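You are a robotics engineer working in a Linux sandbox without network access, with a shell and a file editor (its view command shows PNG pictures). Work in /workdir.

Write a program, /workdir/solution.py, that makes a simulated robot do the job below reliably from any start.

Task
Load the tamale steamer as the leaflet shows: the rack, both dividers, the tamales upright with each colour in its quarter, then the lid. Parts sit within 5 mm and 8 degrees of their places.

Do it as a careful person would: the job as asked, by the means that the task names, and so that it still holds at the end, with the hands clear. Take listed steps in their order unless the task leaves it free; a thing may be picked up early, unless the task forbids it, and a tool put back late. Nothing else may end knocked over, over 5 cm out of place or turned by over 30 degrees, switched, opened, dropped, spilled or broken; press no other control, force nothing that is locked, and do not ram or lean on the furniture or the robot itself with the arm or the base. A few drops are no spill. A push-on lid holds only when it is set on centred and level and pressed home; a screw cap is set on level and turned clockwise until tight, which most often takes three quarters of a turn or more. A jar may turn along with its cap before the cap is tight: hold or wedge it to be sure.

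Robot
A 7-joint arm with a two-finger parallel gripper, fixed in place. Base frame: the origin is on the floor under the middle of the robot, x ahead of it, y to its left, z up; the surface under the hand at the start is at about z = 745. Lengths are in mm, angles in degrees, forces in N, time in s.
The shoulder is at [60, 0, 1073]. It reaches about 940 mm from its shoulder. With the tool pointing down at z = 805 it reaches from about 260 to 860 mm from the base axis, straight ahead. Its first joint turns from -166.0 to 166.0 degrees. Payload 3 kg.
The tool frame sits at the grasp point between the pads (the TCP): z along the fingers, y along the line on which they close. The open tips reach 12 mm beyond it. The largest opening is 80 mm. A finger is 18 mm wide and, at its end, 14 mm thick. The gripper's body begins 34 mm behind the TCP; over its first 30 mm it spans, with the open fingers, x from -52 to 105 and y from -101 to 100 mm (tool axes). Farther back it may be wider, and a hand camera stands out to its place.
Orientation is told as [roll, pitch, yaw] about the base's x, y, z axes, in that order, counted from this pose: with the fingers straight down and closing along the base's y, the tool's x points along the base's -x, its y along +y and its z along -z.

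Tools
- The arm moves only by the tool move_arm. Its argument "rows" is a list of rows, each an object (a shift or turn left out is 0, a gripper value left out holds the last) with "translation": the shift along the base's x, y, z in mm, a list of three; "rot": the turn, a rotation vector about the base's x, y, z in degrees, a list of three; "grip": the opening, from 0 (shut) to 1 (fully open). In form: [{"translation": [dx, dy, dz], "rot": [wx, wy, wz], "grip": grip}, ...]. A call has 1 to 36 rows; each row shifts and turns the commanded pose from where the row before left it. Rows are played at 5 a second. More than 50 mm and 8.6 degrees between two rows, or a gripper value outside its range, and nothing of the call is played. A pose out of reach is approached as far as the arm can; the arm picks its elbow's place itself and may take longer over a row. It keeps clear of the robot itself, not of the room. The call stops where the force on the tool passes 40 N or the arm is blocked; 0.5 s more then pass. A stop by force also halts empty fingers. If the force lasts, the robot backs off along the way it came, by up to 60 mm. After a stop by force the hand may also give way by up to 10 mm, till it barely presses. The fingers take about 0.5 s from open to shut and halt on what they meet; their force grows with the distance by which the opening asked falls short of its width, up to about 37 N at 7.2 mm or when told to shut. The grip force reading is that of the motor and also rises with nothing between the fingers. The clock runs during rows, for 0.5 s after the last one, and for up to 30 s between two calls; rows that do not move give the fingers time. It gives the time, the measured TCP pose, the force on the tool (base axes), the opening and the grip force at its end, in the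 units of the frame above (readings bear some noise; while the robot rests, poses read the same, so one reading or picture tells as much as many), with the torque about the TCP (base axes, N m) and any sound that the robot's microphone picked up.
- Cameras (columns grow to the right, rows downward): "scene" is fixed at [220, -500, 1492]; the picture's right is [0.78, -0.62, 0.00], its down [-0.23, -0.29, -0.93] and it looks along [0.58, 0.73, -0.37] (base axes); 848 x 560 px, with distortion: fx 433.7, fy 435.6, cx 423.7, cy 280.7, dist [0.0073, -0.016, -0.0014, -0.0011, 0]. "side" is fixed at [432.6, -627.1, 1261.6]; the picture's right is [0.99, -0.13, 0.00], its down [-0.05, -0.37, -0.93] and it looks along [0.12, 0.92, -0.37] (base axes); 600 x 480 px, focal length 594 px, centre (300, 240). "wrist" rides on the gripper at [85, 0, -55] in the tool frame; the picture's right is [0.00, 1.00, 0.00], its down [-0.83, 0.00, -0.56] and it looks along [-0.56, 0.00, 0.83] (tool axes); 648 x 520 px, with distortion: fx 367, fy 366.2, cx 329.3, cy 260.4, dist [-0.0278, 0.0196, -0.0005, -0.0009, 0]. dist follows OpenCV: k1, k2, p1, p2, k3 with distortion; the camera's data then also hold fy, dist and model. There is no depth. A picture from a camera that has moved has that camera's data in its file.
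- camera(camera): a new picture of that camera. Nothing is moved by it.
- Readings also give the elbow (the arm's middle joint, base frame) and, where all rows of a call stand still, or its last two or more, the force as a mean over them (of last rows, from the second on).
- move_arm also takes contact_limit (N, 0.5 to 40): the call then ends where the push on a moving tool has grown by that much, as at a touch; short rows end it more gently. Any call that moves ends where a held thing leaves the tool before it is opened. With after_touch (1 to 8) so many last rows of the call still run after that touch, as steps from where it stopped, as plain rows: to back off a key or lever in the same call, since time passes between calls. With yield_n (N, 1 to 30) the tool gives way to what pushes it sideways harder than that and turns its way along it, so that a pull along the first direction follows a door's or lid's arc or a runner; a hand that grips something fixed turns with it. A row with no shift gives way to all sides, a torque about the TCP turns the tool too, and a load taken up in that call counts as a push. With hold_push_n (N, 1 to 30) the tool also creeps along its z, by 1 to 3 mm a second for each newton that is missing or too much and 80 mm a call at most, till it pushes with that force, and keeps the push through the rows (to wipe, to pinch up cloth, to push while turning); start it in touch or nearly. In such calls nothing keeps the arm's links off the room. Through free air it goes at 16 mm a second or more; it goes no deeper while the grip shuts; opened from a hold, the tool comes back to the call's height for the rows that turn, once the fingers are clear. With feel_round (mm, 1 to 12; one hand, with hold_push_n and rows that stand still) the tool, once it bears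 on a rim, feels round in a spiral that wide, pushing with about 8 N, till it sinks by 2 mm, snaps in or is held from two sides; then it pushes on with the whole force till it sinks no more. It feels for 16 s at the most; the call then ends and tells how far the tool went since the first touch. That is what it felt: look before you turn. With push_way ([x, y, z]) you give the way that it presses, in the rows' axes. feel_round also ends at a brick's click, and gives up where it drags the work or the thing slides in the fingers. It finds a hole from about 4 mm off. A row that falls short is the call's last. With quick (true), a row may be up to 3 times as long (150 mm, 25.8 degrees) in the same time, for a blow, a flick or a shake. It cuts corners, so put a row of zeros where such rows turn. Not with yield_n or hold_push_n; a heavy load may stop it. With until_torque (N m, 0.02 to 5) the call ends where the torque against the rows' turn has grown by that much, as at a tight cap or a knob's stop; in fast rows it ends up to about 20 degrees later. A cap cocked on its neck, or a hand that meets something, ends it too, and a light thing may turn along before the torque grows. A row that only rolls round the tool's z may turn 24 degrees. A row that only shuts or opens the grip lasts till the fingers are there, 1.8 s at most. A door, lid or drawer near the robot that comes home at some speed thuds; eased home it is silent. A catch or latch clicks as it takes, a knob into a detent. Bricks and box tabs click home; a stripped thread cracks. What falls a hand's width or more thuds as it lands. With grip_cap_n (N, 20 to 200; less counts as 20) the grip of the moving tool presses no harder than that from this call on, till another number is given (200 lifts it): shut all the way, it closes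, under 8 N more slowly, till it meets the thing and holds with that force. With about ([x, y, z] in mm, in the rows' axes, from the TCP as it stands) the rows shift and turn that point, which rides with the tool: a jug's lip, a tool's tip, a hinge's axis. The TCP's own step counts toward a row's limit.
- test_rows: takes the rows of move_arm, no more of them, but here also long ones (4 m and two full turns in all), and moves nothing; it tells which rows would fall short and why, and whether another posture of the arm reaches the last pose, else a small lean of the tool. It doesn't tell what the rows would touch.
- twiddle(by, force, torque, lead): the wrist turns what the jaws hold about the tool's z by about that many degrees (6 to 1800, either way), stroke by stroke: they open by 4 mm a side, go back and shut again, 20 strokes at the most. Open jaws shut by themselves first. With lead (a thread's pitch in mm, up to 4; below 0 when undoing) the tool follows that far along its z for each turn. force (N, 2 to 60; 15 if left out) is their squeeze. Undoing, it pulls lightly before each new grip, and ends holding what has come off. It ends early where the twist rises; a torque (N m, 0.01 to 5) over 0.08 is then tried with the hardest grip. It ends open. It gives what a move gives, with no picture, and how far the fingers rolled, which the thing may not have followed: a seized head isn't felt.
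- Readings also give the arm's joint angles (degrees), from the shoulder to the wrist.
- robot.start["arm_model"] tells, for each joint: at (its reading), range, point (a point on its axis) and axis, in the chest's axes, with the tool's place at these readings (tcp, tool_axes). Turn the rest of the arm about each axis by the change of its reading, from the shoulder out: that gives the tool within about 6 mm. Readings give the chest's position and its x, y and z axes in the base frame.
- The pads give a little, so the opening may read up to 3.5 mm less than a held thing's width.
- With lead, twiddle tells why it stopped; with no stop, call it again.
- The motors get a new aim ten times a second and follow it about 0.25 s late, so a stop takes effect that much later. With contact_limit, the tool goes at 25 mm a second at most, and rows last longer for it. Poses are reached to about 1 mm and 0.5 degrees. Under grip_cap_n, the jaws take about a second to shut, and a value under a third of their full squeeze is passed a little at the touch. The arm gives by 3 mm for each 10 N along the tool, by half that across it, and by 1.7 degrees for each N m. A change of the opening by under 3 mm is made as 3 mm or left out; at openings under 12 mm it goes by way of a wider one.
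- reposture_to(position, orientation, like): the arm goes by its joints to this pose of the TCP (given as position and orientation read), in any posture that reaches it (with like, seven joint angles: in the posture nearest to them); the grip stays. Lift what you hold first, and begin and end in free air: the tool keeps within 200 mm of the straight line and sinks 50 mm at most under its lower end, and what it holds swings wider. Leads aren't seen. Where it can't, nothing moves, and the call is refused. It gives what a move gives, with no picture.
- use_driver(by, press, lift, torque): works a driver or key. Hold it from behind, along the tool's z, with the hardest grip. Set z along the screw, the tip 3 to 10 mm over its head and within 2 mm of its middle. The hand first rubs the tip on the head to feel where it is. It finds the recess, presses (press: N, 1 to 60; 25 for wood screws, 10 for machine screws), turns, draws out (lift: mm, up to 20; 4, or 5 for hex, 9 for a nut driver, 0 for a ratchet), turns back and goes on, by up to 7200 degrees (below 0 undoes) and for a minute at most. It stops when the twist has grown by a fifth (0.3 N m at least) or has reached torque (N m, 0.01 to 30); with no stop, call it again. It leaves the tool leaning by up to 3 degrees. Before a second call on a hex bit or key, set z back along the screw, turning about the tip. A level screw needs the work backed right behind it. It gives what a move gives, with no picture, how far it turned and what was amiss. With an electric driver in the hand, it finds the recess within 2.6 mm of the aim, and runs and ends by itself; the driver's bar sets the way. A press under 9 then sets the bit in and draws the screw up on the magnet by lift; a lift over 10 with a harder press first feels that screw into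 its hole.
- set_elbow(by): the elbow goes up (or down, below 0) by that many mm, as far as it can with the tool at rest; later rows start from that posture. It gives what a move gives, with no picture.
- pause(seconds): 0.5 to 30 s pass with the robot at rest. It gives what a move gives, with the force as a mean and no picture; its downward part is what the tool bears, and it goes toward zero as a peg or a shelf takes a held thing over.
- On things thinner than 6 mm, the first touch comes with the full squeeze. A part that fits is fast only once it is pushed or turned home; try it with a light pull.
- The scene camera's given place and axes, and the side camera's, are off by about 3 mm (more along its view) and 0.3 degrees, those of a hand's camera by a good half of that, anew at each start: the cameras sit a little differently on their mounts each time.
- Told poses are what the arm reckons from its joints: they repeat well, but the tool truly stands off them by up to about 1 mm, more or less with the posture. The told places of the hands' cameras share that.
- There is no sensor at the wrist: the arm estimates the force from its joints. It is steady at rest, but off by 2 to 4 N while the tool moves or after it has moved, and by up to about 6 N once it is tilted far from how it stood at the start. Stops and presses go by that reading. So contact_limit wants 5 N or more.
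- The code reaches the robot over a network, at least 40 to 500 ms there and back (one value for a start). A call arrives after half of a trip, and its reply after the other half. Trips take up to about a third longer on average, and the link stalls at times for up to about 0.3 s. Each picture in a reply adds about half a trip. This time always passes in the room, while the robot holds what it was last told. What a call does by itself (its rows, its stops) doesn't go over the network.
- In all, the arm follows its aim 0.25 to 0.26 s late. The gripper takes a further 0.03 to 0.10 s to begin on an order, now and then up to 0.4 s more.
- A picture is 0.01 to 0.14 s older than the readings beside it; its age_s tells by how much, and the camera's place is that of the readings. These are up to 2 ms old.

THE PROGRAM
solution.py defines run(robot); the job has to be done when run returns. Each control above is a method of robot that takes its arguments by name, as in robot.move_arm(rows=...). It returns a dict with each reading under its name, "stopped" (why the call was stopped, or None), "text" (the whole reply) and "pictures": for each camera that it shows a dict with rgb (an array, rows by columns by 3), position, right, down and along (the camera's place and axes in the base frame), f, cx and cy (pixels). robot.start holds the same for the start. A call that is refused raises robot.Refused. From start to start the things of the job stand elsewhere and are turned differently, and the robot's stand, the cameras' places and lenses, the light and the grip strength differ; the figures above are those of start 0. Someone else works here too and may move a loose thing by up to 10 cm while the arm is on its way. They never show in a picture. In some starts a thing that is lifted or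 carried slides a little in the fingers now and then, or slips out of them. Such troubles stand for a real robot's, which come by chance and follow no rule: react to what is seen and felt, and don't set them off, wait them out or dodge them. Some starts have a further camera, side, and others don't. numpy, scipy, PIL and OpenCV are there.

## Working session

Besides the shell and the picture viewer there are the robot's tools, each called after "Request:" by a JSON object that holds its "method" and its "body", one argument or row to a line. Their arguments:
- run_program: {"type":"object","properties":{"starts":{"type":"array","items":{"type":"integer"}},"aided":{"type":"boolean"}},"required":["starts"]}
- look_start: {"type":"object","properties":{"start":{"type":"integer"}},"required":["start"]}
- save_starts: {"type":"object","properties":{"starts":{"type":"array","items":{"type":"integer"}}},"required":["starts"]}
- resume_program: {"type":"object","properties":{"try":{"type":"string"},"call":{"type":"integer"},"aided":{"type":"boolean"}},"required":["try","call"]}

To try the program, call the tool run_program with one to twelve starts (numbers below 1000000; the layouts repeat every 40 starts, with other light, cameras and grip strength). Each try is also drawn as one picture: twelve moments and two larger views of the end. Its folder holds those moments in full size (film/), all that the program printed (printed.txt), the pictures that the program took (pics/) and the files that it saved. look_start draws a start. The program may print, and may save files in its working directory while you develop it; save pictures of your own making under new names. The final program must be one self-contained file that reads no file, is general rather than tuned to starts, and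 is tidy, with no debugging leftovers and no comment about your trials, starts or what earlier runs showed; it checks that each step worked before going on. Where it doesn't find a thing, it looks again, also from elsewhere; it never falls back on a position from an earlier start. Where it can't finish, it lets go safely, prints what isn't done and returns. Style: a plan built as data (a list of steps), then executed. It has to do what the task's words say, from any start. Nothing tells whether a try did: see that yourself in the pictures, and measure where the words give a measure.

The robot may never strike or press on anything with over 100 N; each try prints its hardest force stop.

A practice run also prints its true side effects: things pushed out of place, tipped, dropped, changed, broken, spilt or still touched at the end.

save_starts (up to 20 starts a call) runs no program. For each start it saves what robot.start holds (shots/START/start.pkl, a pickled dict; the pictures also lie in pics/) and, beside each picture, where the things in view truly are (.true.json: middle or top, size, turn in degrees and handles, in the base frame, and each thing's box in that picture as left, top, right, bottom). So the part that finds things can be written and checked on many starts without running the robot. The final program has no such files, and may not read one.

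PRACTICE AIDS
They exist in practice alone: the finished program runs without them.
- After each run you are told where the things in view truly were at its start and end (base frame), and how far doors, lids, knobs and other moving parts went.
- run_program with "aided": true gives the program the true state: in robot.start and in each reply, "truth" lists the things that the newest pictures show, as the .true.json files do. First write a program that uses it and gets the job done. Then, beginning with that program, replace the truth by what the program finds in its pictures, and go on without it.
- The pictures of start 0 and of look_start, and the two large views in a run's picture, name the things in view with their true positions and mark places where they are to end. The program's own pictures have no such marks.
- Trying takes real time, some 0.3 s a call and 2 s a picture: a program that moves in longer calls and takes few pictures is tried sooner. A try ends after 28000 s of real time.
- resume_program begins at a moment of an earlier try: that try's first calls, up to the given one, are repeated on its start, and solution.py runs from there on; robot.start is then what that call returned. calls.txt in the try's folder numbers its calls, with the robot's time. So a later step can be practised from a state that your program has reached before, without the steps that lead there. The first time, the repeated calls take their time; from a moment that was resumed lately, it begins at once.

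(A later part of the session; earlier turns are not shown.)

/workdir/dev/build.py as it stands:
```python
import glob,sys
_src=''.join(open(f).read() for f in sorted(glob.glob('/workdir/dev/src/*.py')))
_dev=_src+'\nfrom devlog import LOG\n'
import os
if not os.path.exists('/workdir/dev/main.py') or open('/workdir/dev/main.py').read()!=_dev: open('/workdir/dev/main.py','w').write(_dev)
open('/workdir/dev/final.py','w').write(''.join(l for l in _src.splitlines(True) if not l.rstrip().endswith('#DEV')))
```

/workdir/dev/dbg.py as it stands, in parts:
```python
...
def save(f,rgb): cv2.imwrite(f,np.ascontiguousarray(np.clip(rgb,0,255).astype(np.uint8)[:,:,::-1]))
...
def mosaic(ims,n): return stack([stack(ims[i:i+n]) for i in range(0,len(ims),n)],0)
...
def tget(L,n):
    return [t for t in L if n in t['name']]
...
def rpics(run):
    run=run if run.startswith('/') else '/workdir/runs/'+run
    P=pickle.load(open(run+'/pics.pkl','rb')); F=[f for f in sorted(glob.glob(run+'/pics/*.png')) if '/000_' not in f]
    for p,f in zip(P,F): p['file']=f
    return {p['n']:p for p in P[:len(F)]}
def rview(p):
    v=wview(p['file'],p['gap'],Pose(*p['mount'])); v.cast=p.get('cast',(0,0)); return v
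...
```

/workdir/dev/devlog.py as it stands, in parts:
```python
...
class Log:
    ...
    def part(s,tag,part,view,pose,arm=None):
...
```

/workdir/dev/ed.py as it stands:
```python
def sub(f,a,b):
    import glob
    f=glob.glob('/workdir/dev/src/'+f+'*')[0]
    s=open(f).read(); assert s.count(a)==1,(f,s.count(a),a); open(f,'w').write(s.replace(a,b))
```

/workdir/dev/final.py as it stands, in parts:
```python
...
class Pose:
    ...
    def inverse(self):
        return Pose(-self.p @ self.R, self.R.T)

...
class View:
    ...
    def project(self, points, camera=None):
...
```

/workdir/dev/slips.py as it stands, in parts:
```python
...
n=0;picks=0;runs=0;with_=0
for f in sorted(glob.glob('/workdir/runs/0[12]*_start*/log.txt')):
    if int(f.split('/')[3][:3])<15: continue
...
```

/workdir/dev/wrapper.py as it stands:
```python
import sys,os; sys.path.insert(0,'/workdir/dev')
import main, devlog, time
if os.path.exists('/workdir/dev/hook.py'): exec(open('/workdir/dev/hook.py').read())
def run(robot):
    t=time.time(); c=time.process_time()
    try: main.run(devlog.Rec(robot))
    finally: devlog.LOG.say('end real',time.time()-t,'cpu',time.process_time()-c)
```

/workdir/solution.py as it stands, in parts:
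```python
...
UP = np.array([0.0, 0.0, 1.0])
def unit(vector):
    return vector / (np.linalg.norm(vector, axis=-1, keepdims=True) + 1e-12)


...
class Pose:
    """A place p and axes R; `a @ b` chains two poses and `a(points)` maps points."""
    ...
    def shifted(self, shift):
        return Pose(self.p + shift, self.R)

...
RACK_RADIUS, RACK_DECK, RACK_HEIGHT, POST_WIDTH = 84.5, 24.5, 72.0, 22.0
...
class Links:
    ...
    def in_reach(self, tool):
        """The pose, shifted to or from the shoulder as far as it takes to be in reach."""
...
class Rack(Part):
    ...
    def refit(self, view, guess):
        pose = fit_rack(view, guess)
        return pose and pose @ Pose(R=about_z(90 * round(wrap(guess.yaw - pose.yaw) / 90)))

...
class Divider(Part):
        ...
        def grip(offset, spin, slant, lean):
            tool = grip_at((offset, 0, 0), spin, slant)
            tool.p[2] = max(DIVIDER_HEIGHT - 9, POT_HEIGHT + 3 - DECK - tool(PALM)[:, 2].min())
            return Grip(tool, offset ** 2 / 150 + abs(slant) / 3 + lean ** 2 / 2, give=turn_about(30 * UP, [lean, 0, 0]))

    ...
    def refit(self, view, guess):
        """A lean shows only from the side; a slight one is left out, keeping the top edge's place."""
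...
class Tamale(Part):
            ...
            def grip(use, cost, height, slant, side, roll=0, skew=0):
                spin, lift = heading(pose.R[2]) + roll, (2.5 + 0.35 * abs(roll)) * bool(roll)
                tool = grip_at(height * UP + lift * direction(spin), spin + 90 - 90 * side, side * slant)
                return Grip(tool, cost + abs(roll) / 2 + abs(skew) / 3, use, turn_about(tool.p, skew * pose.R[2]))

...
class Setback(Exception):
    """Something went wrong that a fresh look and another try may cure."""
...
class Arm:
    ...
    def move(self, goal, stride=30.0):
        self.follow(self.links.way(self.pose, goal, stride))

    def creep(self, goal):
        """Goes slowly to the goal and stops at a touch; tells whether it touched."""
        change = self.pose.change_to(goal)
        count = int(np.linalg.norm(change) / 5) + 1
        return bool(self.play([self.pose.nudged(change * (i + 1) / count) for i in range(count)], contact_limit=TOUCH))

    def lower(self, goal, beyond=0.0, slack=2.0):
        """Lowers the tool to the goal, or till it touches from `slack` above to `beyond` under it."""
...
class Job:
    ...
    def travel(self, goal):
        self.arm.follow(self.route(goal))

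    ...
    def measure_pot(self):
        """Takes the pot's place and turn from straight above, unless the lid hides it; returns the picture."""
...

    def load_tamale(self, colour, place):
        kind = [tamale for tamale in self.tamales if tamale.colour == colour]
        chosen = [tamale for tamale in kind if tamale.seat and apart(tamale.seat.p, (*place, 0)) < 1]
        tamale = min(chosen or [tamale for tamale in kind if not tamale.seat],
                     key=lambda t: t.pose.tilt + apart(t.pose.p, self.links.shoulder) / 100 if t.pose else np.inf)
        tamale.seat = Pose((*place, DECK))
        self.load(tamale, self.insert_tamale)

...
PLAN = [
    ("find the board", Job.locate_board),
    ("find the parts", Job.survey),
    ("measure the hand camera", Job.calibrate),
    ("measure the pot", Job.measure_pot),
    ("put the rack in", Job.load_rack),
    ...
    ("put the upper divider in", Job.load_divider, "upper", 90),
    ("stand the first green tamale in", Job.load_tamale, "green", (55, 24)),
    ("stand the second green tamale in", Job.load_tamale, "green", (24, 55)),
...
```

```bash
cd /workdir/dev && python3 - <<'EOF'
from ed import sub
sub('60','''    def load_tamale(self, colour, place):
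''','''    def centre_rack(self):
        """Checks that the rack stands in the pot's middle; if not, drags it there by the upper divider."""
        arm, divider = self.arm, self.dividers["upper"]
        for margin in (2.2, 2.8, 3.4, 4.5):
            view = self.measure_pot()
            rack = self.rack.refit(view, self.rack.pose)
            LOG.part("check", self.rack, view, rack)  #DEV
            if not rack:
                raise Setback("the rack is not seen under the dividers")
            self.rack.pose, divider.pose = rack, divider.refit(view, divider.pose) or divider.pose
            shift = (self.pot.p - rack(RACK_DECK * UP)) * (1, 1, 0)
            if np.linalg.norm(shift) < margin:
                return
            tool = divider.pose @ arm.in_hand.inverse
            arm.grip(divider.opening)
            self.travel(tool.shifted(45 * UP))
            arm.lower(tool)
            arm.grip(0)
            arm.creep(arm.pose.shifted(shift + unit(shift)))
            arm.grip(divider.opening)
            arm.move(self.links.in_reach(arm.pose.shifted(45 * UP)), 8)
            divider.pose = divider.pose.shifted(shift)
        raise Setback("the rack does not stand in the pot's middle")

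    def load_tamale(self, colour, place):
''')
sub('60','''    ("stand the first green tamale in"''','''    ("centre the rack and the dividers", Job.centre_rack),
    ("stand the first green tamale in"''')
EOF
cat > hook.py <<'EOF'
# forced lengthwise error of the upper divider's grip; stop after centring
import numpy as np, random
main.PLAN[:] = main.PLAN[:8]
_take = main.Job.take
def take(self, part):
    use = _take(self, part)
    if part.name == 'upper divider':
        e = 3.5 if int(self.pot.p[0]*7+self.pot.p[1]*3) % 2 else -3.5
        self.arm.in_hand = self.arm.in_hand @ main.Pose((e, 0, 0)); devlog.LOG.say('FORCED', e)
    return use
main.Job.take = take
EOF
python3 build.py && cp wrapper.py ../solution.py
```

```text
(no output)
```

Request:
{"method": "run_program", "body": {
  "starts": [74,73,70,10,9,27],
  "aided": true
}}

```text
start 74: the program ran to its end; ended at 416 s after 186 calls; force stops 0; side effects: none; picture: runs/028_start74/film.png
truly, at the start (base frame, mm): small tamale pot middle [569.0, 371.0, 821.0], turned -45.0 degrees; steamer rack middle [223.0, 558.0, 786.0], turned -69.0 degrees; lower divider middle [385.0, 661.0, 799.0], turned -45.0 degrees; upper divider middle [421.0, 697.0, 799.0], turned -45.0 degrees; frozen green tamale middle [534.0, 581.0, 804.0], turned 44.0 degrees; frozen green tamale middle [625.0, 107.0, 804.0], turned 9.0 degrees; frozen red tamale middle [310.0, 359.0, 795.0], turned 55.0 degrees; frozen red tamale middle [416.0, 542.0, 804.0], turned 135.0 degrees; frozen pink tamale middle [854.0, 290.0, 804.0], turned -18.0 degrees; frozen pink tamale middle [427.0, 462.0, 804.0], turned -45.0 degrees; frozen yellow tamale middle [708.0, 310.0, 804.0], turned -4.0 degrees; frozen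 yellow tamale middle [779.0, 344.0, 804.0], turned 92.0 degrees; glass steamer lid middle [799.0, 141.0, 777.0], turned -45.0 degrees; blue board middle [569.0, 371.0, 760.0], turned -45.0 degrees
truly, at the end (base frame, mm): small tamale pot middle [584.0, 384.0, 821.0], turned -45.0 degrees; steamer rack middle [585.0, 383.0, 794.0], turned -45.0 degrees; lower divider middle [586.0, 383.0, 827.0], turned -45.0 degrees; upper divider middle [586.0, 385.0, 827.0], turned 45.0 degrees; frozen green tamale middle [534.0, 581.0, 804.0], turned 44.0 degrees; frozen green tamale middle [625.0, 108.0, 804.0], turned 9.0 degrees; frozen red tamale middle [310.0, 359.0, 795.0], turned 55.0 degrees; frozen red tamale middle [416.0, 542.0, 804.0], turned 135.0 degrees; frozen pink tamale middle [854.0, 290.0, 804.0], turned -18.0 degrees; frozen pink tamale middle [427.0, 463.0, 804.0], turned -45.0 degrees; frozen yellow tamale middle [708.0, 310.0, 804.0], turned -4.0 degrees; frozen yellow tamale middle [779.0, 344.0, 804.0], turned 92.0 degrees; glass steamer lid middle [799.0, 141.0, 777.0], turned -45.0 degrees; blue board middle [569.0, 371.0, 760.0], turned -45.0 degrees; steamer leaflet middle [751.0, 619.0, 878.0], turned -38.0 degrees
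put the upper divider in: something is in the way, 12 mm above the goal
put the upper divider in: something is in the way, 23 mm above the goal
The steamer is loaded.

start 73: the program ran to its end; ended at 829 s after 320 calls; force stops 2, the hardest at 55 N; side effects: none; picture: runs/028_start73/film.png
truly, at the start (base frame, mm): small tamale pot middle [534.0, 336.0, 821.0], turned -45.0 degrees; steamer rack middle [209.0, 619.0, 786.0], turned 133.0 degrees; lower divider middle [350.0, 626.0, 799.0], turned -45.0 degrees; upper divider middle [385.0, 661.0, 799.0], turned -45.0 degrees; frozen green tamale middle [433.0, 495.0, 804.0], turned -34.0 degrees; frozen green tamale middle [604.0, 65.0, 804.0], turned -102.0 degrees; frozen red tamale middle [290.0, 438.0, 804.0], turned 122.0 degrees; frozen red tamale middle [532.0, 533.0, 804.0], turned -160.0 degrees; frozen pink tamale middle [676.0, 245.0, 804.0], turned -45.0 degrees; frozen pink tamale middle [372.0, 444.0, 804.0], turned -115.0 degrees; frozen yellow tamale middle [548.0, 168.0, 804.0], turned -118.0 degrees; frozen yellow tamale middle [660.0, 129.0, 804.0], turned 180.0 degrees; glass steamer lid middle [840.0, 161.0, 777.0], turned -35.0 degrees
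truly, at the end (base frame, mm): small tamale pot middle [557.0, 512.0, 838.0], turned 34.0 degrees; steamer rack middle [561.0, 514.0, 810.0], turned -146.0 degrees; lower divider middle [556.0, 506.0, 842.0], turned 34.0 degrees; upper divider middle [478.0, 551.0, 905.0], turned -40.0 degrees; frozen green tamale middle [353.0, 574.0, 804.0], turned 2.0 degrees; frozen green tamale middle [604.0, 65.0, 804.0], turned -102.0 degrees; frozen red tamale middle [290.0, 438.0, 804.0], turned 122.0 degrees; frozen red tamale middle [612.0, 574.0, 763.0], turned 74.0 degrees; frozen pink tamale middle [676.0, 245.0, 804.0], turned -45.0 degrees; frozen pink tamale middle [371.0, 444.0, 804.0], turned -114.0 degrees; frozen yellow tamale middle [548.0, 167.0, 804.0], turned -118.0 degrees; frozen yellow tamale middle [660.0, 129.0, 804.0], turned 180.0 degrees; glass steamer lid middle [840.0, 161.0, 777.0], turned -35.0 degrees; steamer leaflet middle [726.0, 647.0, 878.0], turned -35.0 degrees
put the upper divider in: the upper divider slipped out of the fingers
put the upper divider in: something is in the way, 32 mm above the goal
put the upper divider in: the upper divider was not found in its place
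put the upper divider in: the upper divider was not found in its place
put the upper divider in: the upper divider was not found in its place
put the upper divider in: the upper divider was not found in its place
Not done: put the upper divider in; centre the rack and the dividers

start 70: the program ran to its end; ended at 296 s after 140 calls; force stops 0; side effects: none; picture: runs/028_start70/film.png
truly, at the start (base frame, mm): small tamale pot middle [569.0, -108.0, 821.0], turned 90.0 degrees; steamer rack middle [485.0, 225.0, 790.0], turned 146.0 degrees; lower divider middle [640.0, 195.0, 799.0], turned -90.0 degrees; upper divider middle [690.0, 195.0, 799.0], turned -90.0 degrees; frozen green tamale middle [616.0, 63.0, 804.0], turned 91.0 degrees; frozen green tamale middle [537.0, -323.0, 804.0], turned 44.0 degrees; frozen red tamale middle [418.0, 54.0, 804.0], turned 47.0 degrees; frozen red tamale middle [711.0, 76.0, 804.0], turned -95.0 degrees; frozen pink tamale middle [615.0, -291.0, 804.0], turned -65.0 degrees; frozen pink tamale middle [530.0, 55.0, 804.0], turned -107.0 degrees; frozen yellow tamale middle [422.0, -240.0, 804.0], turned -136.0 degrees; frozen yellow tamale middle [684.0, -336.0, 804.0], turned 3.0 degrees; glass steamer lid middle [565.0, -465.0, 777.0], turned -90.0 degrees
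truly, at the end (base frame, mm): small tamale pot middle [569.0, -108.0, 821.0], turned 90.0 degrees; steamer rack middle [570.0, -108.0, 794.0], turned 179.0 degrees; lower divider middle [570.0, -108.0, 827.0], turned -91.0 degrees; upper divider middle [569.0, -108.0, 827.0], turned 179.0 degrees; frozen green tamale middle [616.0, 63.0, 804.0], turned 91.0 degrees; frozen green tamale middle [537.0, -323.0, 804.0], turned 44.0 degrees; frozen red tamale middle [418.0, 54.0, 804.0], turned 47.0 degrees; frozen red tamale middle [711.0, 76.0, 804.0], turned -95.0 degrees; frozen pink tamale middle [615.0, -291.0, 804.0], turned -66.0 degrees; frozen pink tamale middle [530.0, 55.0, 804.0], turned -107.0 degrees; frozen yellow tamale middle [422.0, -240.0, 804.0], turned -136.0 degrees; frozen yellow tamale middle [684.0, -336.0, 804.0], turned 3.0 degrees; glass steamer lid middle [565.0, -465.0, 777.0], turned -90.0 degrees; blue board middle [565.0, -140.0, 760.0], turned -90.0 degrees; steamer leaflet middle [843.0, -194.0, 878.0], turned -86.0 degrees
put the upper divider in: something is in the way, 4 mm above the goal
put the upper divider in: something is in the way, 5 mm above the goal
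The steamer is loaded.

start 10: the program ran to its end; ended at 543 s after 273 calls; force stops 0; side effects: none; picture: runs/028_start10/film.png
truly, at the start (base frame, mm): small tamale pot middle [605.0, 406.0, 821.0], turned -45.0 degrees; steamer rack middle [281.0, 545.0, 786.0], turned -118.0 degrees; lower divider middle [421.0, 696.0, 799.0], turned -45.0 degrees; upper divider middle [456.0, 732.0, 799.0], turned -45.0 degrees; frozen green tamale middle [504.0, 574.0, 804.0], turned -3.0 degrees; frozen green tamale middle [624.0, 241.0, 804.0], turned 41.0 degrees; frozen red tamale middle [398.0, 346.0, 795.0], turned 129.0 degrees; frozen red tamale middle [439.0, 606.0, 804.0], turned -13.0 degrees; frozen pink tamale middle [747.0, 315.0, 804.0], turned -45.0 degrees; frozen pink tamale middle [449.0, 507.0, 804.0], turned 55.0 degrees; frozen yellow tamale middle [660.0, 191.0, 804.0], turned -65.0 degrees; frozen yellow tamale middle [910.0, 305.0, 804.0], turned 173.0 degrees; glass steamer lid middle [817.0, 137.0, 777.0], turned -129.0 degrees
truly, at the end (base frame, mm): small tamale pot middle [597.0, 567.0, 821.0], turned 10.0 degrees; steamer rack middle [598.0, 564.0, 794.0], turned -78.0 degrees; lower divider middle [598.0, 564.0, 827.0], turned 12.0 degrees; upper divider middle [498.0, 720.0, 772.0], turned -39.0 degrees; frozen green tamale middle [465.0, 630.0, 773.0], turned -96.0 degrees; frozen green tamale middle [624.0, 241.0, 804.0], turned 41.0 degrees; frozen red tamale middle [398.0, 346.0, 795.0], turned 129.0 degrees; frozen red tamale middle [402.0, 544.0, 773.0], turned -16.0 degrees; frozen pink tamale middle [747.0, 315.0, 804.0], turned -45.0 degrees; frozen pink tamale middle [463.0, 442.0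, 773.0], turned 13.0 degrees; frozen yellow tamale middle [660.0, 192.0, 804.0], turned -65.0 degrees; frozen yellow tamale middle [910.0, 305.0, 804.0], turned 173.0 degrees; glass steamer lid middle [817.0, 137.0, 777.0], turned -129.0 degrees; steamer leaflet middle [799.0, 647.0, 878.0], turned -38.0 degrees
put the upper divider in: something is in the way, 31 mm above the goal
put the upper divider in: something is in the way, 47 mm above the goal
put the upper divider in: the upper divider was not found in its place
put the upper divider in: the upper divider was not found in its place
put the upper divider in: the upper divider was not found in its place
put the upper divider in: the upper divider was not found in its place
Not done: put the upper divider in; centre the rack and the dividers

start 9: the program ran to its end; ended at 238 s after 109 calls; force stops 0; side effects: none; picture: runs/028_start9/film.png
truly, at the start (base frame, mm): small tamale pot middle [342.0, -568.0, 821.0], turned 47.0 degrees; steamer rack middle [513.0, -225.0, 790.0], turned 82.0 degrees; lower divider middle [626.0, -350.0, 799.0], turned -135.0 degrees; upper divider middle [661.0, -385.0, 799.0], turned -135.0 degrees; frozen green tamale middle [478.0, -442.0, 804.0], turned -135.0 degrees; frozen green tamale middle [77.0, -610.0, 804.0], turned -140.0 degrees; frozen red tamale middle [221.0, -368.0, 795.0], turned 87.0 degrees; frozen red tamale middle [663.0, -534.0, 795.0], turned -95.0 degrees; frozen pink tamale middle [215.0, -658.0, 804.0], turned 75.0 degrees; frozen pink tamale middle [407.0, -415.0, 804.0], turned -172.0 degrees; frozen yellow tamale middle [180.0, -486.0, 804.0], turned -155.0 degrees; frozen yellow tamale middle [296.0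, -727.0, 804.0], turned -135.0 degrees; glass steamer lid middle [106.0, -764.0, 777.0], turned -135.0 degrees
truly, at the end (base frame, mm): small tamale pot middle [342.0, -568.0, 821.0], turned 47.0 degrees; steamer rack middle [341.0, -567.0, 794.0], turned 47.0 degrees; lower divider middle [342.0, -567.0, 827.0], turned -133.0 degrees; upper divider middle [343.0, -568.0, 827.0], turned 136.0 degrees; frozen green tamale middle [478.0, -442.0, 804.0], turned -135.0 degrees; frozen green tamale middle [77.0, -610.0, 804.0], turned -140.0 degrees; frozen red tamale middle [221.0, -368.0, 795.0], turned 87.0 degrees; frozen red tamale middle [663.0, -534.0, 795.0], turned -95.0 degrees; frozen pink tamale middle [215.0, -658.0, 804.0], turned 75.0 degrees; frozen pink tamale middle [407.0, -415.0, 804.0], turned -172.0 degrees; frozen yellow tamale middle [180.0, -486.0, 804.0], turned -155.0 degrees; frozen yellow tamale middle [296.0, -727.0, 804.0], turned -135.0 degrees; glass steamer lid middle [106.0, -764.0, 777.0], turned -135.0 degrees; blue board middle [336.0, -534.0, 760.0], turned -135.0 degrees; steamer leaflet middle [539.0, -844.0, 878.0], turned -127.0 degrees
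The steamer is loaded.

start 27: the program ran to its end; ended at 228 s after 108 calls; force stops 0; side effects: none; picture: runs/028_start27/film.png
truly, at the start (base frame, mm): small tamale pot middle [534.0, 406.0, 821.0], turned -45.0 degrees; steamer rack middle [231.0, 580.0, 790.0], turned 86.0 degrees; lower divider middle [350.0, 696.0, 799.0], turned -45.0 degrees; upper divider middle [386.0, 732.0, 799.0], turned -45.0 degrees; frozen green tamale middle [493.0, 583.0, 804.0], turned 69.0 degrees; frozen green tamale middle [596.0, 238.0, 804.0], turned -132.0 degrees; frozen red tamale middle [320.0, 356.0, 795.0], turned 120.0 degrees; frozen red tamale middle [531.0, 759.0, 795.0], turned 126.0 degrees; frozen pink tamale middle [670.0, 324.0, 804.0], turned -8.0 degrees; frozen pink tamale middle [392.0, 498.0, 804.0], turned -45.0 degrees; frozen yellow tamale middle [821.0, 320.0, 804.0], turned 167.0 degrees; frozen yellow tamale middle [713.0, 390.0, 804.0], turned 167.0 degrees; glass steamer lid middle [704.0, 121.0, 777.0], turned -21.0 degrees
truly, at the end (base frame, mm): small tamale pot middle [534.0, 406.0, 821.0], turned -45.0 degrees; steamer rack middle [535.0, 408.0, 794.0], turned 45.0 degrees; lower divider middle [536.0, 408.0, 827.0], turned -45.0 degrees; upper divider middle [536.0, 408.0, 827.0], turned -135.0 degrees; frozen green tamale middle [493.0, 583.0, 804.0], turned 69.0 degrees; frozen green tamale middle [596.0, 238.0, 804.0], turned -132.0 degrees; frozen red tamale middle [320.0, 356.0, 795.0], turned 120.0 degrees; frozen red tamale middle [531.0, 759.0, 795.0], turned 126.0 degrees; frozen pink tamale middle [670.0, 324.0, 804.0], turned -8.0 degrees; frozen pink tamale middle [392.0, 498.0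, 804.0], turned -45.0 degrees; frozen yellow tamale middle [821.0, 320.0, 804.0], turned 167.0 degrees; frozen yellow tamale middle [713.0, 390.0, 804.0], turned 167.0 degrees; glass steamer lid middle [704.0, 121.0, 777.0], turned -21.0 degrees; blue board middle [534.0, 406.0, 760.0], turned -45.0 degrees; steamer leaflet middle [799.0, 599.0, 878.0], turned -39.0 degrees
The steamer is loaded.
```

```bash
cd /workdir/dev && for s in 10 73; do echo "=== $s"; awk '/== put the upper/{f=1} f' ../runs/028_start$s/log.txt | sed 's/ q \[.*\] D/ D/; s/STOP stopped in row [0-9]*: the force.*/STOP touch/; s/np.float64//' | cut -c1-190 | head -62; done
```

```text
=== 10
[82] == put the upper divider in
[83] grip upper divider load [5. 0. 0.] 31.23 [20.   0.  86.4] D708 bend57 roll5 tw84
[84]   mv [448.7 666.4 913.6] err [ 0.4 -0.7  0.6] 0.42 F [-1.5 -0.8  0.8] gap 80.00 D656 bend51 roll8 tw87   
[85] hover upper divider [454.3 732.7 799. ] yaw -45.0 tilt 0.0 | true [-1.7  0.7  0. ] dyaw 0.0 tilt 0 moved [ 0.2 -0.9  0. ]
[86]   mv [449.2 666.5 913.6] err [0.5 0.1 0. ] 0.28 F [-2.3 -1.3  0. ] gap 25.00 D657 bend51 roll8 tw87 {'grip': (24.75)}  
[87]   mv [462.6 713.1 913.5] err [-0.2  0.2 -0.1] 0.25 F [ 0.  -2.  -0.9] gap 25.00 D703 bend61 roll5 tw83   
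[88]   mv [463.1 712.8 874.5] err [ 0.3 -0.1 -0.5] 0.33 F [0.3 0.8 1.2] gap 25.00 D703 bend58 roll5 tw84   
[89]   mv [464.9 715.3 839.8] err [-0.1  0.2 -0.4] 0.17 F [ 1.1 -2.8  1. ] gap 25.00 D707 bend57 roll5 tw84 {'contact_limit': 7.0}  
[90]   mv [464.7 715.  839.9] err [-0.2 -0.3  0.1] 0.10 F [ 0.8 -3.2  1.2] gap 1.90 D707 bend57 roll5 tw84 {'grip': 0}  
[91]   mv [463.1 713.  870.1] err [ 0.2 -0.2  0.3] 0.16 F [-0.8 -0.9 -0.7] gap 1.90 D703 bend58 roll5 tw84   
[91] FORCED -3.50
[93]   mv [586.8 390.6 997.3] err [ 0.4 -0.  -0.1] 0.41 F [ 0.6 -0.6  0.2] gap 1.90 D532 bend38 roll2 tw12   
[94] held upper divider [603.2 407.2 955.8] yaw -134.5 tilt 0.2 | true [ 3.2  4.2 -0.2] dyaw 0.5 tilt 0 slid [ 0. -0. -0.] [-0. -0. -0.]
[94] pot [603.4 407.6 821.5] yaw -44.9 tilt 0.0 | true [-1.6  1.6  0.5] dyaw 0.1 tilt 0 moved [0.4 0.3 0. ] q 0.59
[95]   mv [586.5 389.2 997.4] err [0.4 0.2 0.1] 0.29 F [-0.7 -0.9  0.5] gap 1.90 D530 bend37 roll2 tw11   
[96]   mv [586.7 389.6 974. ] err [0.6 0.6 3.6] 0.27 F [0.8 1.6 6. ] gap 1.90 D527 bend35 roll3 tw12 {'contact_limit': 7.0}  
[97]   mv [587.8 390.5 957.1] err [0.6 0.4 1.2] 0.46 F [1.4 4.9 8. ] gap 1.90 D525 bend32 roll3 tw12 {'contact_limit': 7.0}  
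[98]   mv [586.2 390.1 930.5] err [-1.   0.  31.6] 0.48 F [0.5 0.  0.8] gap 1.90 D520 bend29 roll3 tw12 {'contact_limit': 7.0} STOP touch
[99]   mv [586.2 390.1 938.7] err [0.  0.  0.2] 0.00 F [ 1.2  0.9 -0.1] gap 1.90 D521 bend30 roll3 tw12   
[100]   mv [587.  390.1 929.9] err [-0.2  0.  31. ] 0.48 F [2.2 1.  0.9] gap 1.90 D521 bend29 roll3 tw12 {'contact_limit': 7.0} STOP touch
[101]   mv [586.6 389.9 937.7] err [-0.4 -0.2 -0.2] 0.00 F [ 0.2  0.1 -1.6] gap 1.90 D521 bend30 roll3 tw12   
[101] SETBACK something is in the way, 31 mm above the goal
[102]   mv [586.5 389.4 977.4] err [-0.1 -0.5 -0.3] 0.00 F [-1.3  1.  -0.5] gap 1.90 D526 bend35 roll2 tw12   
[104]   mv [ 604.   408.2 1040.7] err [-0.1 -0.3 -0.2] 0.35 F [-0.8  0.3 -1.1] gap 1.90 D671 bend84 roll6 tw39   
[105] pot [586.6 392.4 821.5] yaw -44.1 tilt 0.0 | true [-1.4  1.4  0.5] dyaw -1.1 tilt 0 moved [-16.5 -14.8   0. ] q 0.62
[107]   mv [ 588.6  392.9 1041.1] err [0.4 0.4 0.2] 0.26 F [ 0.  -1.8  0.9] gap 1.90 D671 bend86 roll0 tw0   
[108] pot [586.5 392.2 821.5] yaw -43.8 tilt 0.0 | true [-1.5  1.2  0.5] dyaw -0.8 tilt 0 moved [-0.1 -0.2  0. ] q 0.49
[110]   mv [570.2 375.4 997.1] err [-0.   0.2 -0.3] 0.46 F [-2.8 -0.9 -0.1] gap 1.90 D510 bend36 roll3 tw13   
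[111] held upper divider [586.4 392.3 955.6] yaw -134.2 tilt 0.3 | true [21.4 22.3  1.6] dyaw -0.2 tilt 37 slid [-0.  0.  0.] [-0. -0.  0.]
[111] pot [586.6 392.5 821.5] yaw -43.8 tilt 0.0 | true [-1.4  1.5  0.5] dyaw -0.8 tilt 0 moved [0.1 0.3 0. ] q 0.62
[112]   mv [571.3 372.7 996.7] err [ 0.3  0.2 -0.4] 0.31 F [-2.4 -1.   0.4] gap 1.90 D510 bend36 roll3 tw14   
[113]   mv [570.1 372.4 970.3] err [-0.9 -0.1 -0.1] 0.23 F [-1.  -1.5 -1.1] gap 1.90 D502 bend32 roll3 tw14 {'contact_limit': 7.0}  
[114]   mv [571.6 373.8 956.2] err [-0.4  0.2  0.3] 0.28 F [ 0.3 -1.7  0.2] gap 1.90 D502 bend31 roll3 tw14 {'contact_limit': 7.0}  
[115]   mv [572.3 374.3 945.6] err [ 0.3  0.7 46.7] 0.23 F [-0.6  0.1  2.3] gap 1.90 D502 bend29 roll3 tw14 {'contact_limit': 7.0} STOP touch
[116]   mv [571.1 373.7 952.9] err [-1.2 -0.6 -0.7] 0.10 F [0.6 0.3 0.5] gap 1.90 D501 bend30 roll3 tw14   
[117]   mv [571.8 373.7 945.7] err [-0.2  0.1 46.8] 0.32 F [-0.4  1.7  0.2] gap 1.90 D501 bend29 roll3 tw14 {'contact_limit': 7.0} STOP touch
[118]   mv [570.7 373.9 953.5] err [-1.1  0.2 -0.2] 0.51 F [-1.9 -0.8 -1.4] gap 1.90 D503 bend31 roll3 tw14   
[118] SETBACK something is in the way, 47 mm above the goal
[119]   mv [571.  373.8 993.4] err [ 0.3 -0.1 -0.1] 0.10 F [-1.8 -0.8 -0.4] gap 1.90 D509 bend36 roll3 tw13   
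[120]   mv [467.2 712.5 885.4] err [-0.3 -0.1  0.2] 0.15 F [-1.2 -1.5 -0.9] gap 1.90 D705 bend60 roll5 tw84   
[121]   mv [467.4 712.4 885.4] err [-0.1 -0.2  0.2] 0.15 F [-1.3 -1.4 -0.7] gap 1.90 D705 bend60 roll5 tw84   
[122]   mv [468.  712.2 885.3] err [ 0.5 -0.4 49.1] 0.26 F [-1.3 -1.8  0.8] gap 1.90 D705 bend60 roll5 tw84 {'contact_limit': 7.0} STOP touch
[123]   mv [465.8 712.3 885.5] err [-0.6  0.8  0.5] 0.15 F [-0.9 -1.   0.4] gap 1.90 D704 bend60 roll5 tw84   
[124]   mv [466.1 712.3 885.5] err [-0.3  0.8 49.5] 0.26 F [-1.  -1.8  1.8] gap 1.90 D704 bend60 roll5 tw84 {'contact_limit': 7.0} STOP touch
[125]   mv [467.7 713.4 885.3] err [-0.8 -0.3 -0. ] 0.36 F [-1.7 -1.8  1.9] gap 1.90 D705 bend60 roll5 tw84   
[126]   mv [468.1 713.4 885.4] err [-0.4 -0.3 49.1] 0.30 F [-1.2 -2.   2.4] gap 1.90 D705 bend60 roll5 tw84 {'contact_limit': 7.0} STOP touch
[127]   mv [464.3 711.1 885.2] err [-1.1  0.6  0.3] 0.37 F [-0.4 -1.   1.1] gap 1.90 D701 bend58 roll5 tw84   
[128]   mv [464.3 711.4 885.2] err [-1.1  0.9 49.3] 0.35 F [-0.4 -1.3  2.6] gap 1.90 D701 bend58 roll5 tw84 {'contact_limit': 7.0} STOP touch
[129]   mv [469.1 714.3 885.1] err [-0.5 -0.4 -0.3] 0.64 F [-0.1 -0.1  0.7] gap 1.90 D707 bend61 roll5 tw84   
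[130]   mv [469.5 714.4 885.1] err [-0.1 -0.3 48.7] 0.64 F [-0.3  0.2  2.5] gap 1.90 D707 bend61 roll5 tw84 {'contact_limit': 7.0} STOP touch
[131]   mv [467.2 712.6 885.1] err [-0.3 -0.  -0.1] 0.15 F [-1.4  0.4  2.3] gap 1.90 D705 bend60 roll5 tw84   
[132]   mv [467.  712.9 885.1] err [-0.5  0.3 48.9] 0.26 F [-1.   0.3  3.2] gap 1.90 D705 bend60 roll5 tw84 {'contact_limit': 7.0} STOP touch
[133]   mv [467.1 712.9 885.1] err [0.1 0.  0. ] 0.00 F [-1.1  0.5  2.6] gap 21.80 D705 bend60 roll5 tw84 {'grip': 22}  
[134]   mv [467.1 712.8 930.1] err [ 0.  -0.1  0. ] 0.00 F [ 0.3 -1.2  0.1] gap 21.80 D707 bend64 roll4 tw83   
[136]   mv [ 443.   712.1 1032.2] err [0.1 0.  0. ] 0.34 F [-1.  -0.4  1.5] gap 21.80 D633 bend30 roll0 tw179   
[137]   mv [ 443.   712.1 1032.3] err [0.  0.  0.1] 0.00 F [-1.  -0.3  1.5] gap 80.00 D633 bend30 roll0 tw179 {'grip': 80.0}  
[138] relocated upper divider [472.7 725.  805.5] yaw -39.7 tilt 30.7 | true [-25.3   5.   33.5] dyaw -0.7 tilt 71
[140]   mv [ 559.1  373.4 1037.2] err [-0.4  0.2 -0.1] 0.61 F [-1.1 -1.   1.7] gap 80.00 D450 bend13 roll0 tw181   
[143]   mv [ 559.1  373.6 1037.2] err [-0.4  0.4 -0.1] 0.29 F [-0.7 -0.9  2.1] gap 80.00 D451 bend14 roll0 tw180   
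[144] pot [594.6 567.4 821.5] yaw 10.3 tilt 0.0 | true [-2.4  0.4  0.5] dyaw 0.3 tilt 0 moved [  8.2 175.2   0. ] q 0.74
[146]   mv [ 574.8  547.8 1126.6] err [ 0.2  0.2 -0.5] 0.62 F [-1.  -2.4  1.4] gap 80.00 D599 bend35 roll1 tw179   
[147] pot [594.8 568.2 821.5] yaw 9.7 tilt 0.0 | true [-2.2  1.2  0.5] dyaw -0.3 tilt 0 moved [0.2 0.8 0. ] q 0.63
=== 73
[72] == put the upper divider in
[73] grip upper divider load [0. 0. 0.] 4.25 [20.  0. 81.] D644 bend51 roll0 tw72
[74]   mv [370.7 612.7 920. ] err [-0.7  0.6  1. ] 0.42 F [-0.8 -0.5 -1.7] gap 79.80 D601 bend53 roll0 tw71   
[75] hover upper divider [387.2 660.1 799. ] yaw -45.3 tilt 0.0 | true [ 2.2 -0.9  0. ] dyaw -0.3 tilt 0 moved [ 1.4 -1.4  0. ]
[76]   mv [370.6 612.7 920.2] err [-0.1  0.   0.2] 0.00 F [-0.9 -0.6 -1.6] gap 21.90 D601 bend53 roll0 tw71 {'grip': (22.0)}  
[77]   mv [401.6 645.1 919.4] err [ 0.4 -0.8 -0.8] 0.28 F [-1.  -0.4 -1.9] gap 21.90 D645 bend59 roll0 tw73   
[78]   mv [401.8 645.8 869.7] err [ 0.6 -0.1 -0.3] 0.26 F [-2.2 -0.4 -0.9] gap 21.90 D643 bend54 roll0 tw73   
[79]   mv [401.  645.7 834.5] err [-0.2 -0.2 -0.5] 0.24 F [-1.8  0.3 -3.7] gap 21.90 D643 bend51 roll0 tw73 {'contact_limit': 7.0}  
[80]   mv [401.1 645.8 834.6] err [0.1 0.1 0.1] 0.00 F [-1.5  0.8 -3.5] gap 1.70 D643 bend51 roll0 tw73 {'grip': 0}  
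[81]   mv [401.  646.2 865.3] err [-0.1  0.4  0.7] 0.00 F [-1.4  0.8 -3.3] gap 0.00 D643 bend54 roll0 tw73  STOP stopped in row 7: the held thing left the tool; the commanded pose is now the
[81] SETBACK the upper divider slipped out of the fingers
[82]   mv [401.  645.9 904.7] err [ 0.  -0.3 -0.6] 0.14 F [-0.9 -0.5 -0.9] gap 0.00 D644 bend57 roll0 tw73   
[84]   mv [ 377.   638.7 1033.6] err [0.8 0.1 0.5] 0.22 F [-1.  -0.9 -2.4] gap 0.00 D538 bend19 roll0 tw180   
[85]   mv [ 376.8  638.7 1033.5] err [-0.2  0.  -0.1] 0.00 F [-1.  -1.  -2.3] gap 80.00 D538 bend19 roll0 tw180 {'grip': 80.0}  
[86] relocated upper divider [384.5 652.9 799. ] yaw -45.2 tilt 0.0 | true [-5.5  1.9  0. ] dyaw -0.2 tilt 6
[88]   mv [ 517.8  419.2 1036.8] err [-41.6  64.6  -1.4] 49.77 F [-0.8  0.9 -1.6] gap 80.00 D626 bend85 roll3 tw43   
[89]   mv [ 559.1  355.  1037.3] err [-0.3  0.4 -0.9] 0.30 F [-1.2 -0.4 -1.9] gap 80.00 D670 bend74 roll0 tw0   
[90] pot [534.  336.9 821.5] yaw -45.0 tilt 0.0 | true [0.  0.9 0.5] dyaw -0.0 tilt 0 moved [-0.   0.2  0. ] q 0.31
[91] grip upper divider load [0. 0. 0.] 4.25 [20.  0. 81.] D636 bend50 roll0 tw73
[92]   mv [369.8 604.2 919. ] err [-0.4  0.8  0. ] 0.02 F [-0.7  0.3 -0.7] gap 80.00 D593 bend52 roll0 tw72   
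[93] hover upper divider [385.  651.5 799. ] yaw -45.2 tilt 2.3 | true [-5.   0.5 -0. ] dyaw -0.2 tilt 6 moved [ 1.7 -0.1  0. ]
[94]   mv [369.6 604.2 918.9] err [-0.2  0.  -0.1] 0.00 F [-0.9  0.3 -0.7] gap 21.70 D593 bend52 roll0 tw72 {'grip': (22.0)}  
[95]   mv [397.1 634.6 918.6] err [ 0.1 -0.7 -0.3] 0.09 F [-0.6 -0.3 -1.8] gap 21.70 D624 bend53 roll0 tw72   
[96]   mv [397.1 635.1 869.9] err [ 0.1 -0.2 -0. ] 0.09 F [-1.3 -0.1 -0.9] gap 21.70 D623 bend49 roll1 tw72   
[97]   mv [398.  636.1 834.8] err [-0.  -0.2 -0.1] 0.09 F [-1.5 -0.4 -2.6] gap 21.70 D625 bend46 roll1 tw72 {'contact_limit': 7.0}  
[98]   mv [399.6 637.7 835.4] err [1.6 1.6 0.6] 0.81 F [ 2.3  4.6 -2.1] gap 1.90 D625 bend45 roll1 tw72 {'grip': 0}  
[99]   mv [396.9 635.2 865.1] err [-1.8 -1.6 -0.3] 0.81 F [-1.   0.5 -2.4] gap 1.70 D623 bend48 roll1 tw72   
[99] FORCED -3.50
[101]   mv [517.  320.1 991.5] err [-0.4 -0.2 -0.5] 0.58 F [-1.   0.8 -3.3] gap 1.70 D487 bend51 roll0 tw10   
[102] held upper divider [533.5 336.9 955.5] yaw -135.3 tilt 0.5 | true [5.5 4.9 0.5] dyaw -0.3 tilt 1 slid [ 0. -0. -0.] [ 0.  0. -0.]
[102] pot [532.7 337.2 821.5] yaw -45.0 tilt 0.0 | true [-1.3  1.2  0.5] dyaw -0.0 tilt 0 moved [-1.3  0.3  0. ] q 0.38
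[103]   mv [516.4 318.1 991.2] err [-0.4 -0.9 -0.3] 0.30 F [-0.1  1.5 -2.4] gap 1.70 D485 bend51 roll0 tw10   
[104]   mv [518.  320.1 968.2] err [1.2 1.1 3.2] 0.29 F [-1.5  2.2  3.6] gap 1.70 D483 bend48 roll0 tw10 {'contact_limit': 7.0}  
[105]   mv [518.5 320.8 950.8] err [-0.2 -0.1  0.3] 0.40 F [1.8 3.6 4.2] gap 1.70 D479 bend45 roll0 tw10 {'contact_limit': 7.0}  
[106]   mv [517.8 320.  925.4] err [-0.9 -0.9 31.9] 0.53 F [ 1.7  2.  -2.1] gap 1.70 D473 bend42 roll0 tw10 {'contact_limit': 7.0} STOP touch
[107]   mv [517.6 319.9 932.8] err [-0.2 -0.1 -0.6] 0.10 F [-1.3  0.7 -2. ] gap 1.70 D474 bend43 roll0 tw10   
[108]   mv [517.8 320.2 925.4] err [-0.9 -0.7 31.9] 0.51 F [-0.3  0.2 -0.1] gap 1.70 D474 bend42 roll0 tw10 {'contact_limit': 7.0} STOP touch
[109]   mv [517.9 320.1 933.6] err [ 0.1 -0.1  0.2] 0.54 F [-2.7 -1.1 -3.1] gap 1.70 D476 bend43 roll0 tw11   
[109] SETBACK something is in the way, 32 mm above the goal
[110]   mv [517.4 320.1 973.7] err [-0.5  0.   0.1] 0.14 F [-1.3  0.5 -2. ] gap 1.70 D483 bend49 roll0 tw11   
[111]   mv [400.7 637.6 930. ] err [ 0.2  3.8 50.1] 1.77 F [-0.4 -0.2  4.6] gap 1.70 D630 bend55 roll2 tw71  STOP touch
[111] FURTHER the arm did not get where it should (stopped in row 31: the force on the tool passed its limit at 49 N (the readings are from after the stop); the commanded pose is now the mea
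[112]   mv [400.8 637.8 968.9] err [ 0.1  0.2 -1.1] 0.10 F [-2.1 -0.5 -2.6] gap 1.70 D635 bend59 roll1 tw71    stops so far
[113]   mv [396.3 640.  965.2] err [-4.2  6.2 85.3] 1.54 F [-0.4  0.7  3.9] gap 1.70 D633 bend58 roll1 tw71  STOP touch
[113] FURTHER the arm did not get where it should (stopped in row 12: the force on the tool passed its limit at 55 N (the readings are from after the stop); the commanded pose is now the mea
[114]   mv [ 395.8  640.3 1003.4] err [-0.5  0.3 -1.8] 0.30 F [-1.   0.  -3.2] gap 1.70 D640 bend63 roll1 tw71    stops so far
[115]   mv [399.7 634.7 882.1] err [-0.8  0.9  2.2] 0.65 F [-2.6  3.1  4.8] gap 1.70 D623 bend50 roll1 tw72    stops so far
[116]   mv [400.1 634.6 882. ] err [-0.4  0.8  2.1] 0.57 F [-2.5  3.3  6.9] gap 1.70 D624 bend50 roll1 tw72    stops so far
[117]   mv [400.2 635.4 882. ] err [-0.3  1.6 51.1] 0.90 F [-1.9  2.6  2.6] gap 1.70 D624 bend50 roll1 tw72 {'contact_limit': 7.0} STOP touch
[118]   mv [399.5 632.9 882.4] err [0.1 0.2 2.5] 0.18 F [-1.2  3.4  5.3] gap 1.70 D623 bend50 roll0 tw72    stops so far
[119]   mv [399.9 633.  883.4] err [ 0.5  0.3 52.5] 0.26 F [-1.5  1.5  1.3] gap 1.70 D623 bend50 roll1 tw72 {'contact_limit': 7.0} STOP touch
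[120]   mv [400.6 633.9 882.3] err [-0.9 -0.9  2.3] 0.24 F [-3.6  2.3  5.9] gap 1.70 D625 bend50 roll0 tw73    stops so far
[121]   mv [400.9 634.1 883. ] err [-0.6 -0.7 52. ] 0.33 F [-1.8  1.7  3.6] gap 1.70 D625 bend50 roll0 tw73 {'contact_limit': 7.0} STOP touch
[122]   mv [398.4 631.2 882.7] err [ 0.  -0.5  2.9] 0.35 F [-2.3  2.9  5.9] gap 1.70 D619 bend49 roll0 tw72    stops so far
[123]   mv [398.9 631.3 883.3] err [ 0.5 -0.4 52.5] 0.18 F [-1.6  2.1  2.2] gap 1.70 D621 bend49 roll1 tw72 {'contact_limit': 7.0} STOP touch
[124]   mv [401.2 634.8 882.1] err [-1.4 -1.1  2. ] 0.43 F [-3.9  0.5  4.9] gap 1.70 D626 bend51 roll0 tw73    stops so far
[125]   mv [401.1 635.  882.1] err [-1.5 -0.9 51. ] 0.05 F [-0.8  2.5  1.7] gap 1.70 D625 bend50 roll0 tw72 {'contact_limit': 7.0} STOP touch
[126]   mv [400.9 633.8 882. ] err [0.4 0.  2.1] 0.31 F [-2.5  3.8  4.1] gap 1.70 D623 bend50 roll0 tw73    stops so far
[127]   mv [401.1 634.  882.4] err [ 0.6  0.2 51.5] 0.11 F [-2.6  1.7  2.2] gap 1.70 D624 bend50 roll0 tw73 {'contact_limit': 7.0} STOP touch
[128]   mv [400.8 634.2 882.9] err [-0.3  0.2  0.5] 0.24 F [-1.8  0.4 -2. ] gap 21.90 D624 bend50 roll1 tw72 {'grip': 22}   stops so far
[129]   mv [401.  632.2 925.9] err [ 0.2 -2.  -2. ] 1.27 F [-1.8 -1.  -1.9] gap 21.90 D625 bend54 roll0 tw73    stops so far
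[131]   mv [ 376.3  630.3 1032.9] err [ 0.8 -0.8 -0.2] 0.74 F [-1.3  0.4 -1. ] gap 21.90 D532 bend20 roll1 tw179    stops so far
```

```bash
cd /workdir/dev && python3 - <<'EOF'
from dbg import *
ims=[]
for run,tag in (('028_start10',None),('028_start73',None),('026_start70',None),('026_start79',None)):
    P=rpics(run)
    for n,p in P.items():
        if any(f['tag']=='held' and 'divider' in f['name'] for f in p.get('fits',[])):
            v=rview(p); f=[f for f in p['fits'] if f['tag']=='held'][0]; pose=Pose(*f['pose'])
            im=cv2.resize(v.rgb[:,230:430].astype(np.uint8),None,fx=1.6,fy=1.6,interpolation=cv2.INTER_CUBIC)
            for x in (-83,83):
                for z in (0,90):
                    u=(v.project(pose((x,0,z)))-(230,0)+.5)*1.6-.5
                    cv2.line(im,(int(u[0]-40),int(u[1])),(int(u[0]-20),int(u[1])),(0,255,0),1)
            cv2.putText(im,f'{run[4:]} {n} {f["name"][:2]}',(5,18),0,0.55,(255,255,0),2); ims.append(im)
print(len(ims))
save('m1.png',mosaic(ims[:5],5)); save('m2.png',mosaic(ims[5:9],4))
EOF
```

```text
9
```

View /workdir/dev/m1.png

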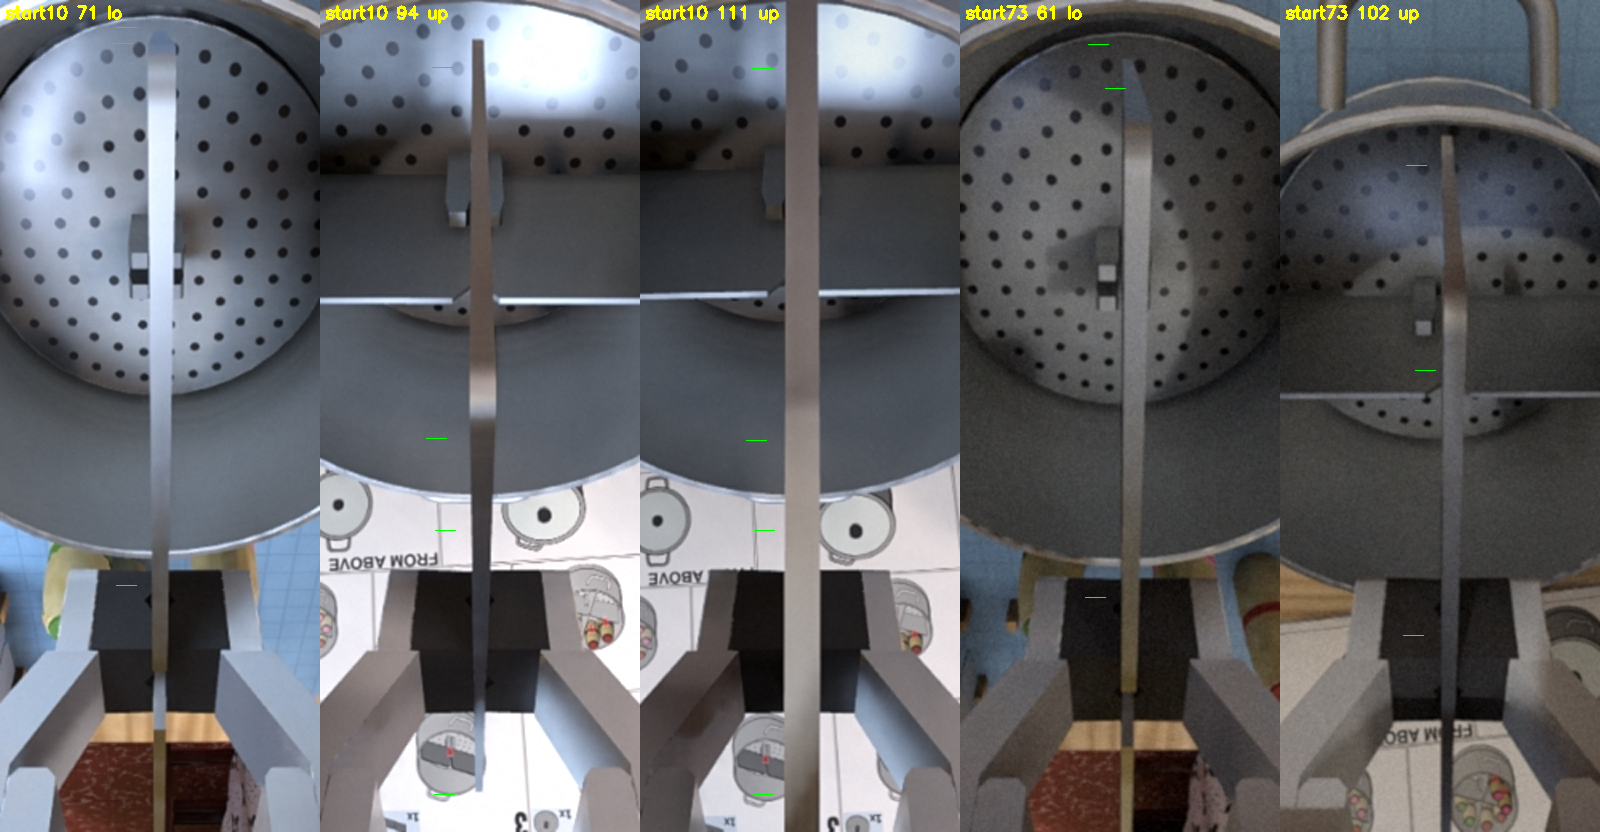

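```bash
cd /workdir/dev && grep -h "grip upper\|grip lower" ../runs/02[2-8]*/log.txt | sed 's/.*grip //; s/load.*\[\([ -]*[0-9]*\)\. *-*0\. .*tw/ off \1 tw/' | awk '{print $1,$4,int(substr($5,3)/45)*45}' | sort | uniq -c
cat > tipdata.py <<'EOF'
from dbg import *
D=[]
for run in sorted(glob.glob('/workdir/runs/0[12]*_start*')):
    if int(run[14:17])<15 or not os.path.exists(run+'/pics.pkl'): continue
    try: P=rpics(run)
    except Exception as e: continue
    for n,p in sorted(P.items()):
        for f in p.get('fits',[]):
            if f['tag']=='held' and 'divider' in f['name'] and f['guess'] and p['truth']:
                t=tget(p['truth'],f['name']); tp=tget(p['truth'],'pot'); g=[g for g in p['fits'] if g['tag']=='pot']
                if not t: continue
                pose=Pose(*f['guess']); tool=Pose(*p['tool']); s=np.sign(pose.R[:,0]@tool.R[:,0]); ax=s*pose.R[:,0]
                e=(t[0]['centre']-pose((0,0,45)))@ax
                pe=(tp[0]['centre']-Pose(*g[0]['guess']).p)@ax if g and tp else np.nan
                D.append(dict(run=run[14:],n=n,p=p,name=f['name'],pose=pose,tool=tool,s=s,e=e,pe=pe,tilt=t[0]['tilt'],off=s*pose.inverse(tool.p)[0],dz=t[0]['centre'][2]-pose((0,0,45))[2]))
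pickle.dump(D,open('tipdata.pkl','wb'))
U=[d for d in D if d['off']>10]; print(len(D),len(U),len([d for d in D if d['off']<-10]))
ims=[]
for d in U:
    v=rview(d['p']); u=v.project(d['pose']((83*d['s'],0,0))); x,y=int(u[0]),int(u[1])
    im=cv2.copyMakeBorder(v.rgb,60,60,60,60,cv2.BORDER_CONSTANT)[y+60-40:y+60+50,x+60-22:x+60+22]
    im=cv2.resize(im.astype(np.uint8),None,fx=2,fy=2,interpolation=cv2.INTER_CUBIC)
    cv2.line(im,(0,80),(12,80),(0,255,0),1); cv2.putText(im,d['run'][1:3]+'_'+d['run'][9:],(2,12),0,0.4,(255,255,0),1); cv2.putText(im,'%.1f'%(d['e']-d['pe']),(2,175),0,0.4,(255,255,0),1); ims.append(im)
while len(ims)%18: ims.append(ims[0]*0)
save('m1.png',mosaic(ims,18))
EOF
python3 tipdata.py
```

```text
      1 lower -22 45
     64 lower 0 45
      2 lower 16 45
      1 lower 22 45
     20 upper -20 -90
     14 upper -20 45
      4 upper 20 -90
     70 upper 20 45
      1 upper 32 45
      2 upper 44 45
      1 upper 60 45
      1 upper 60 90
204 101 14
```

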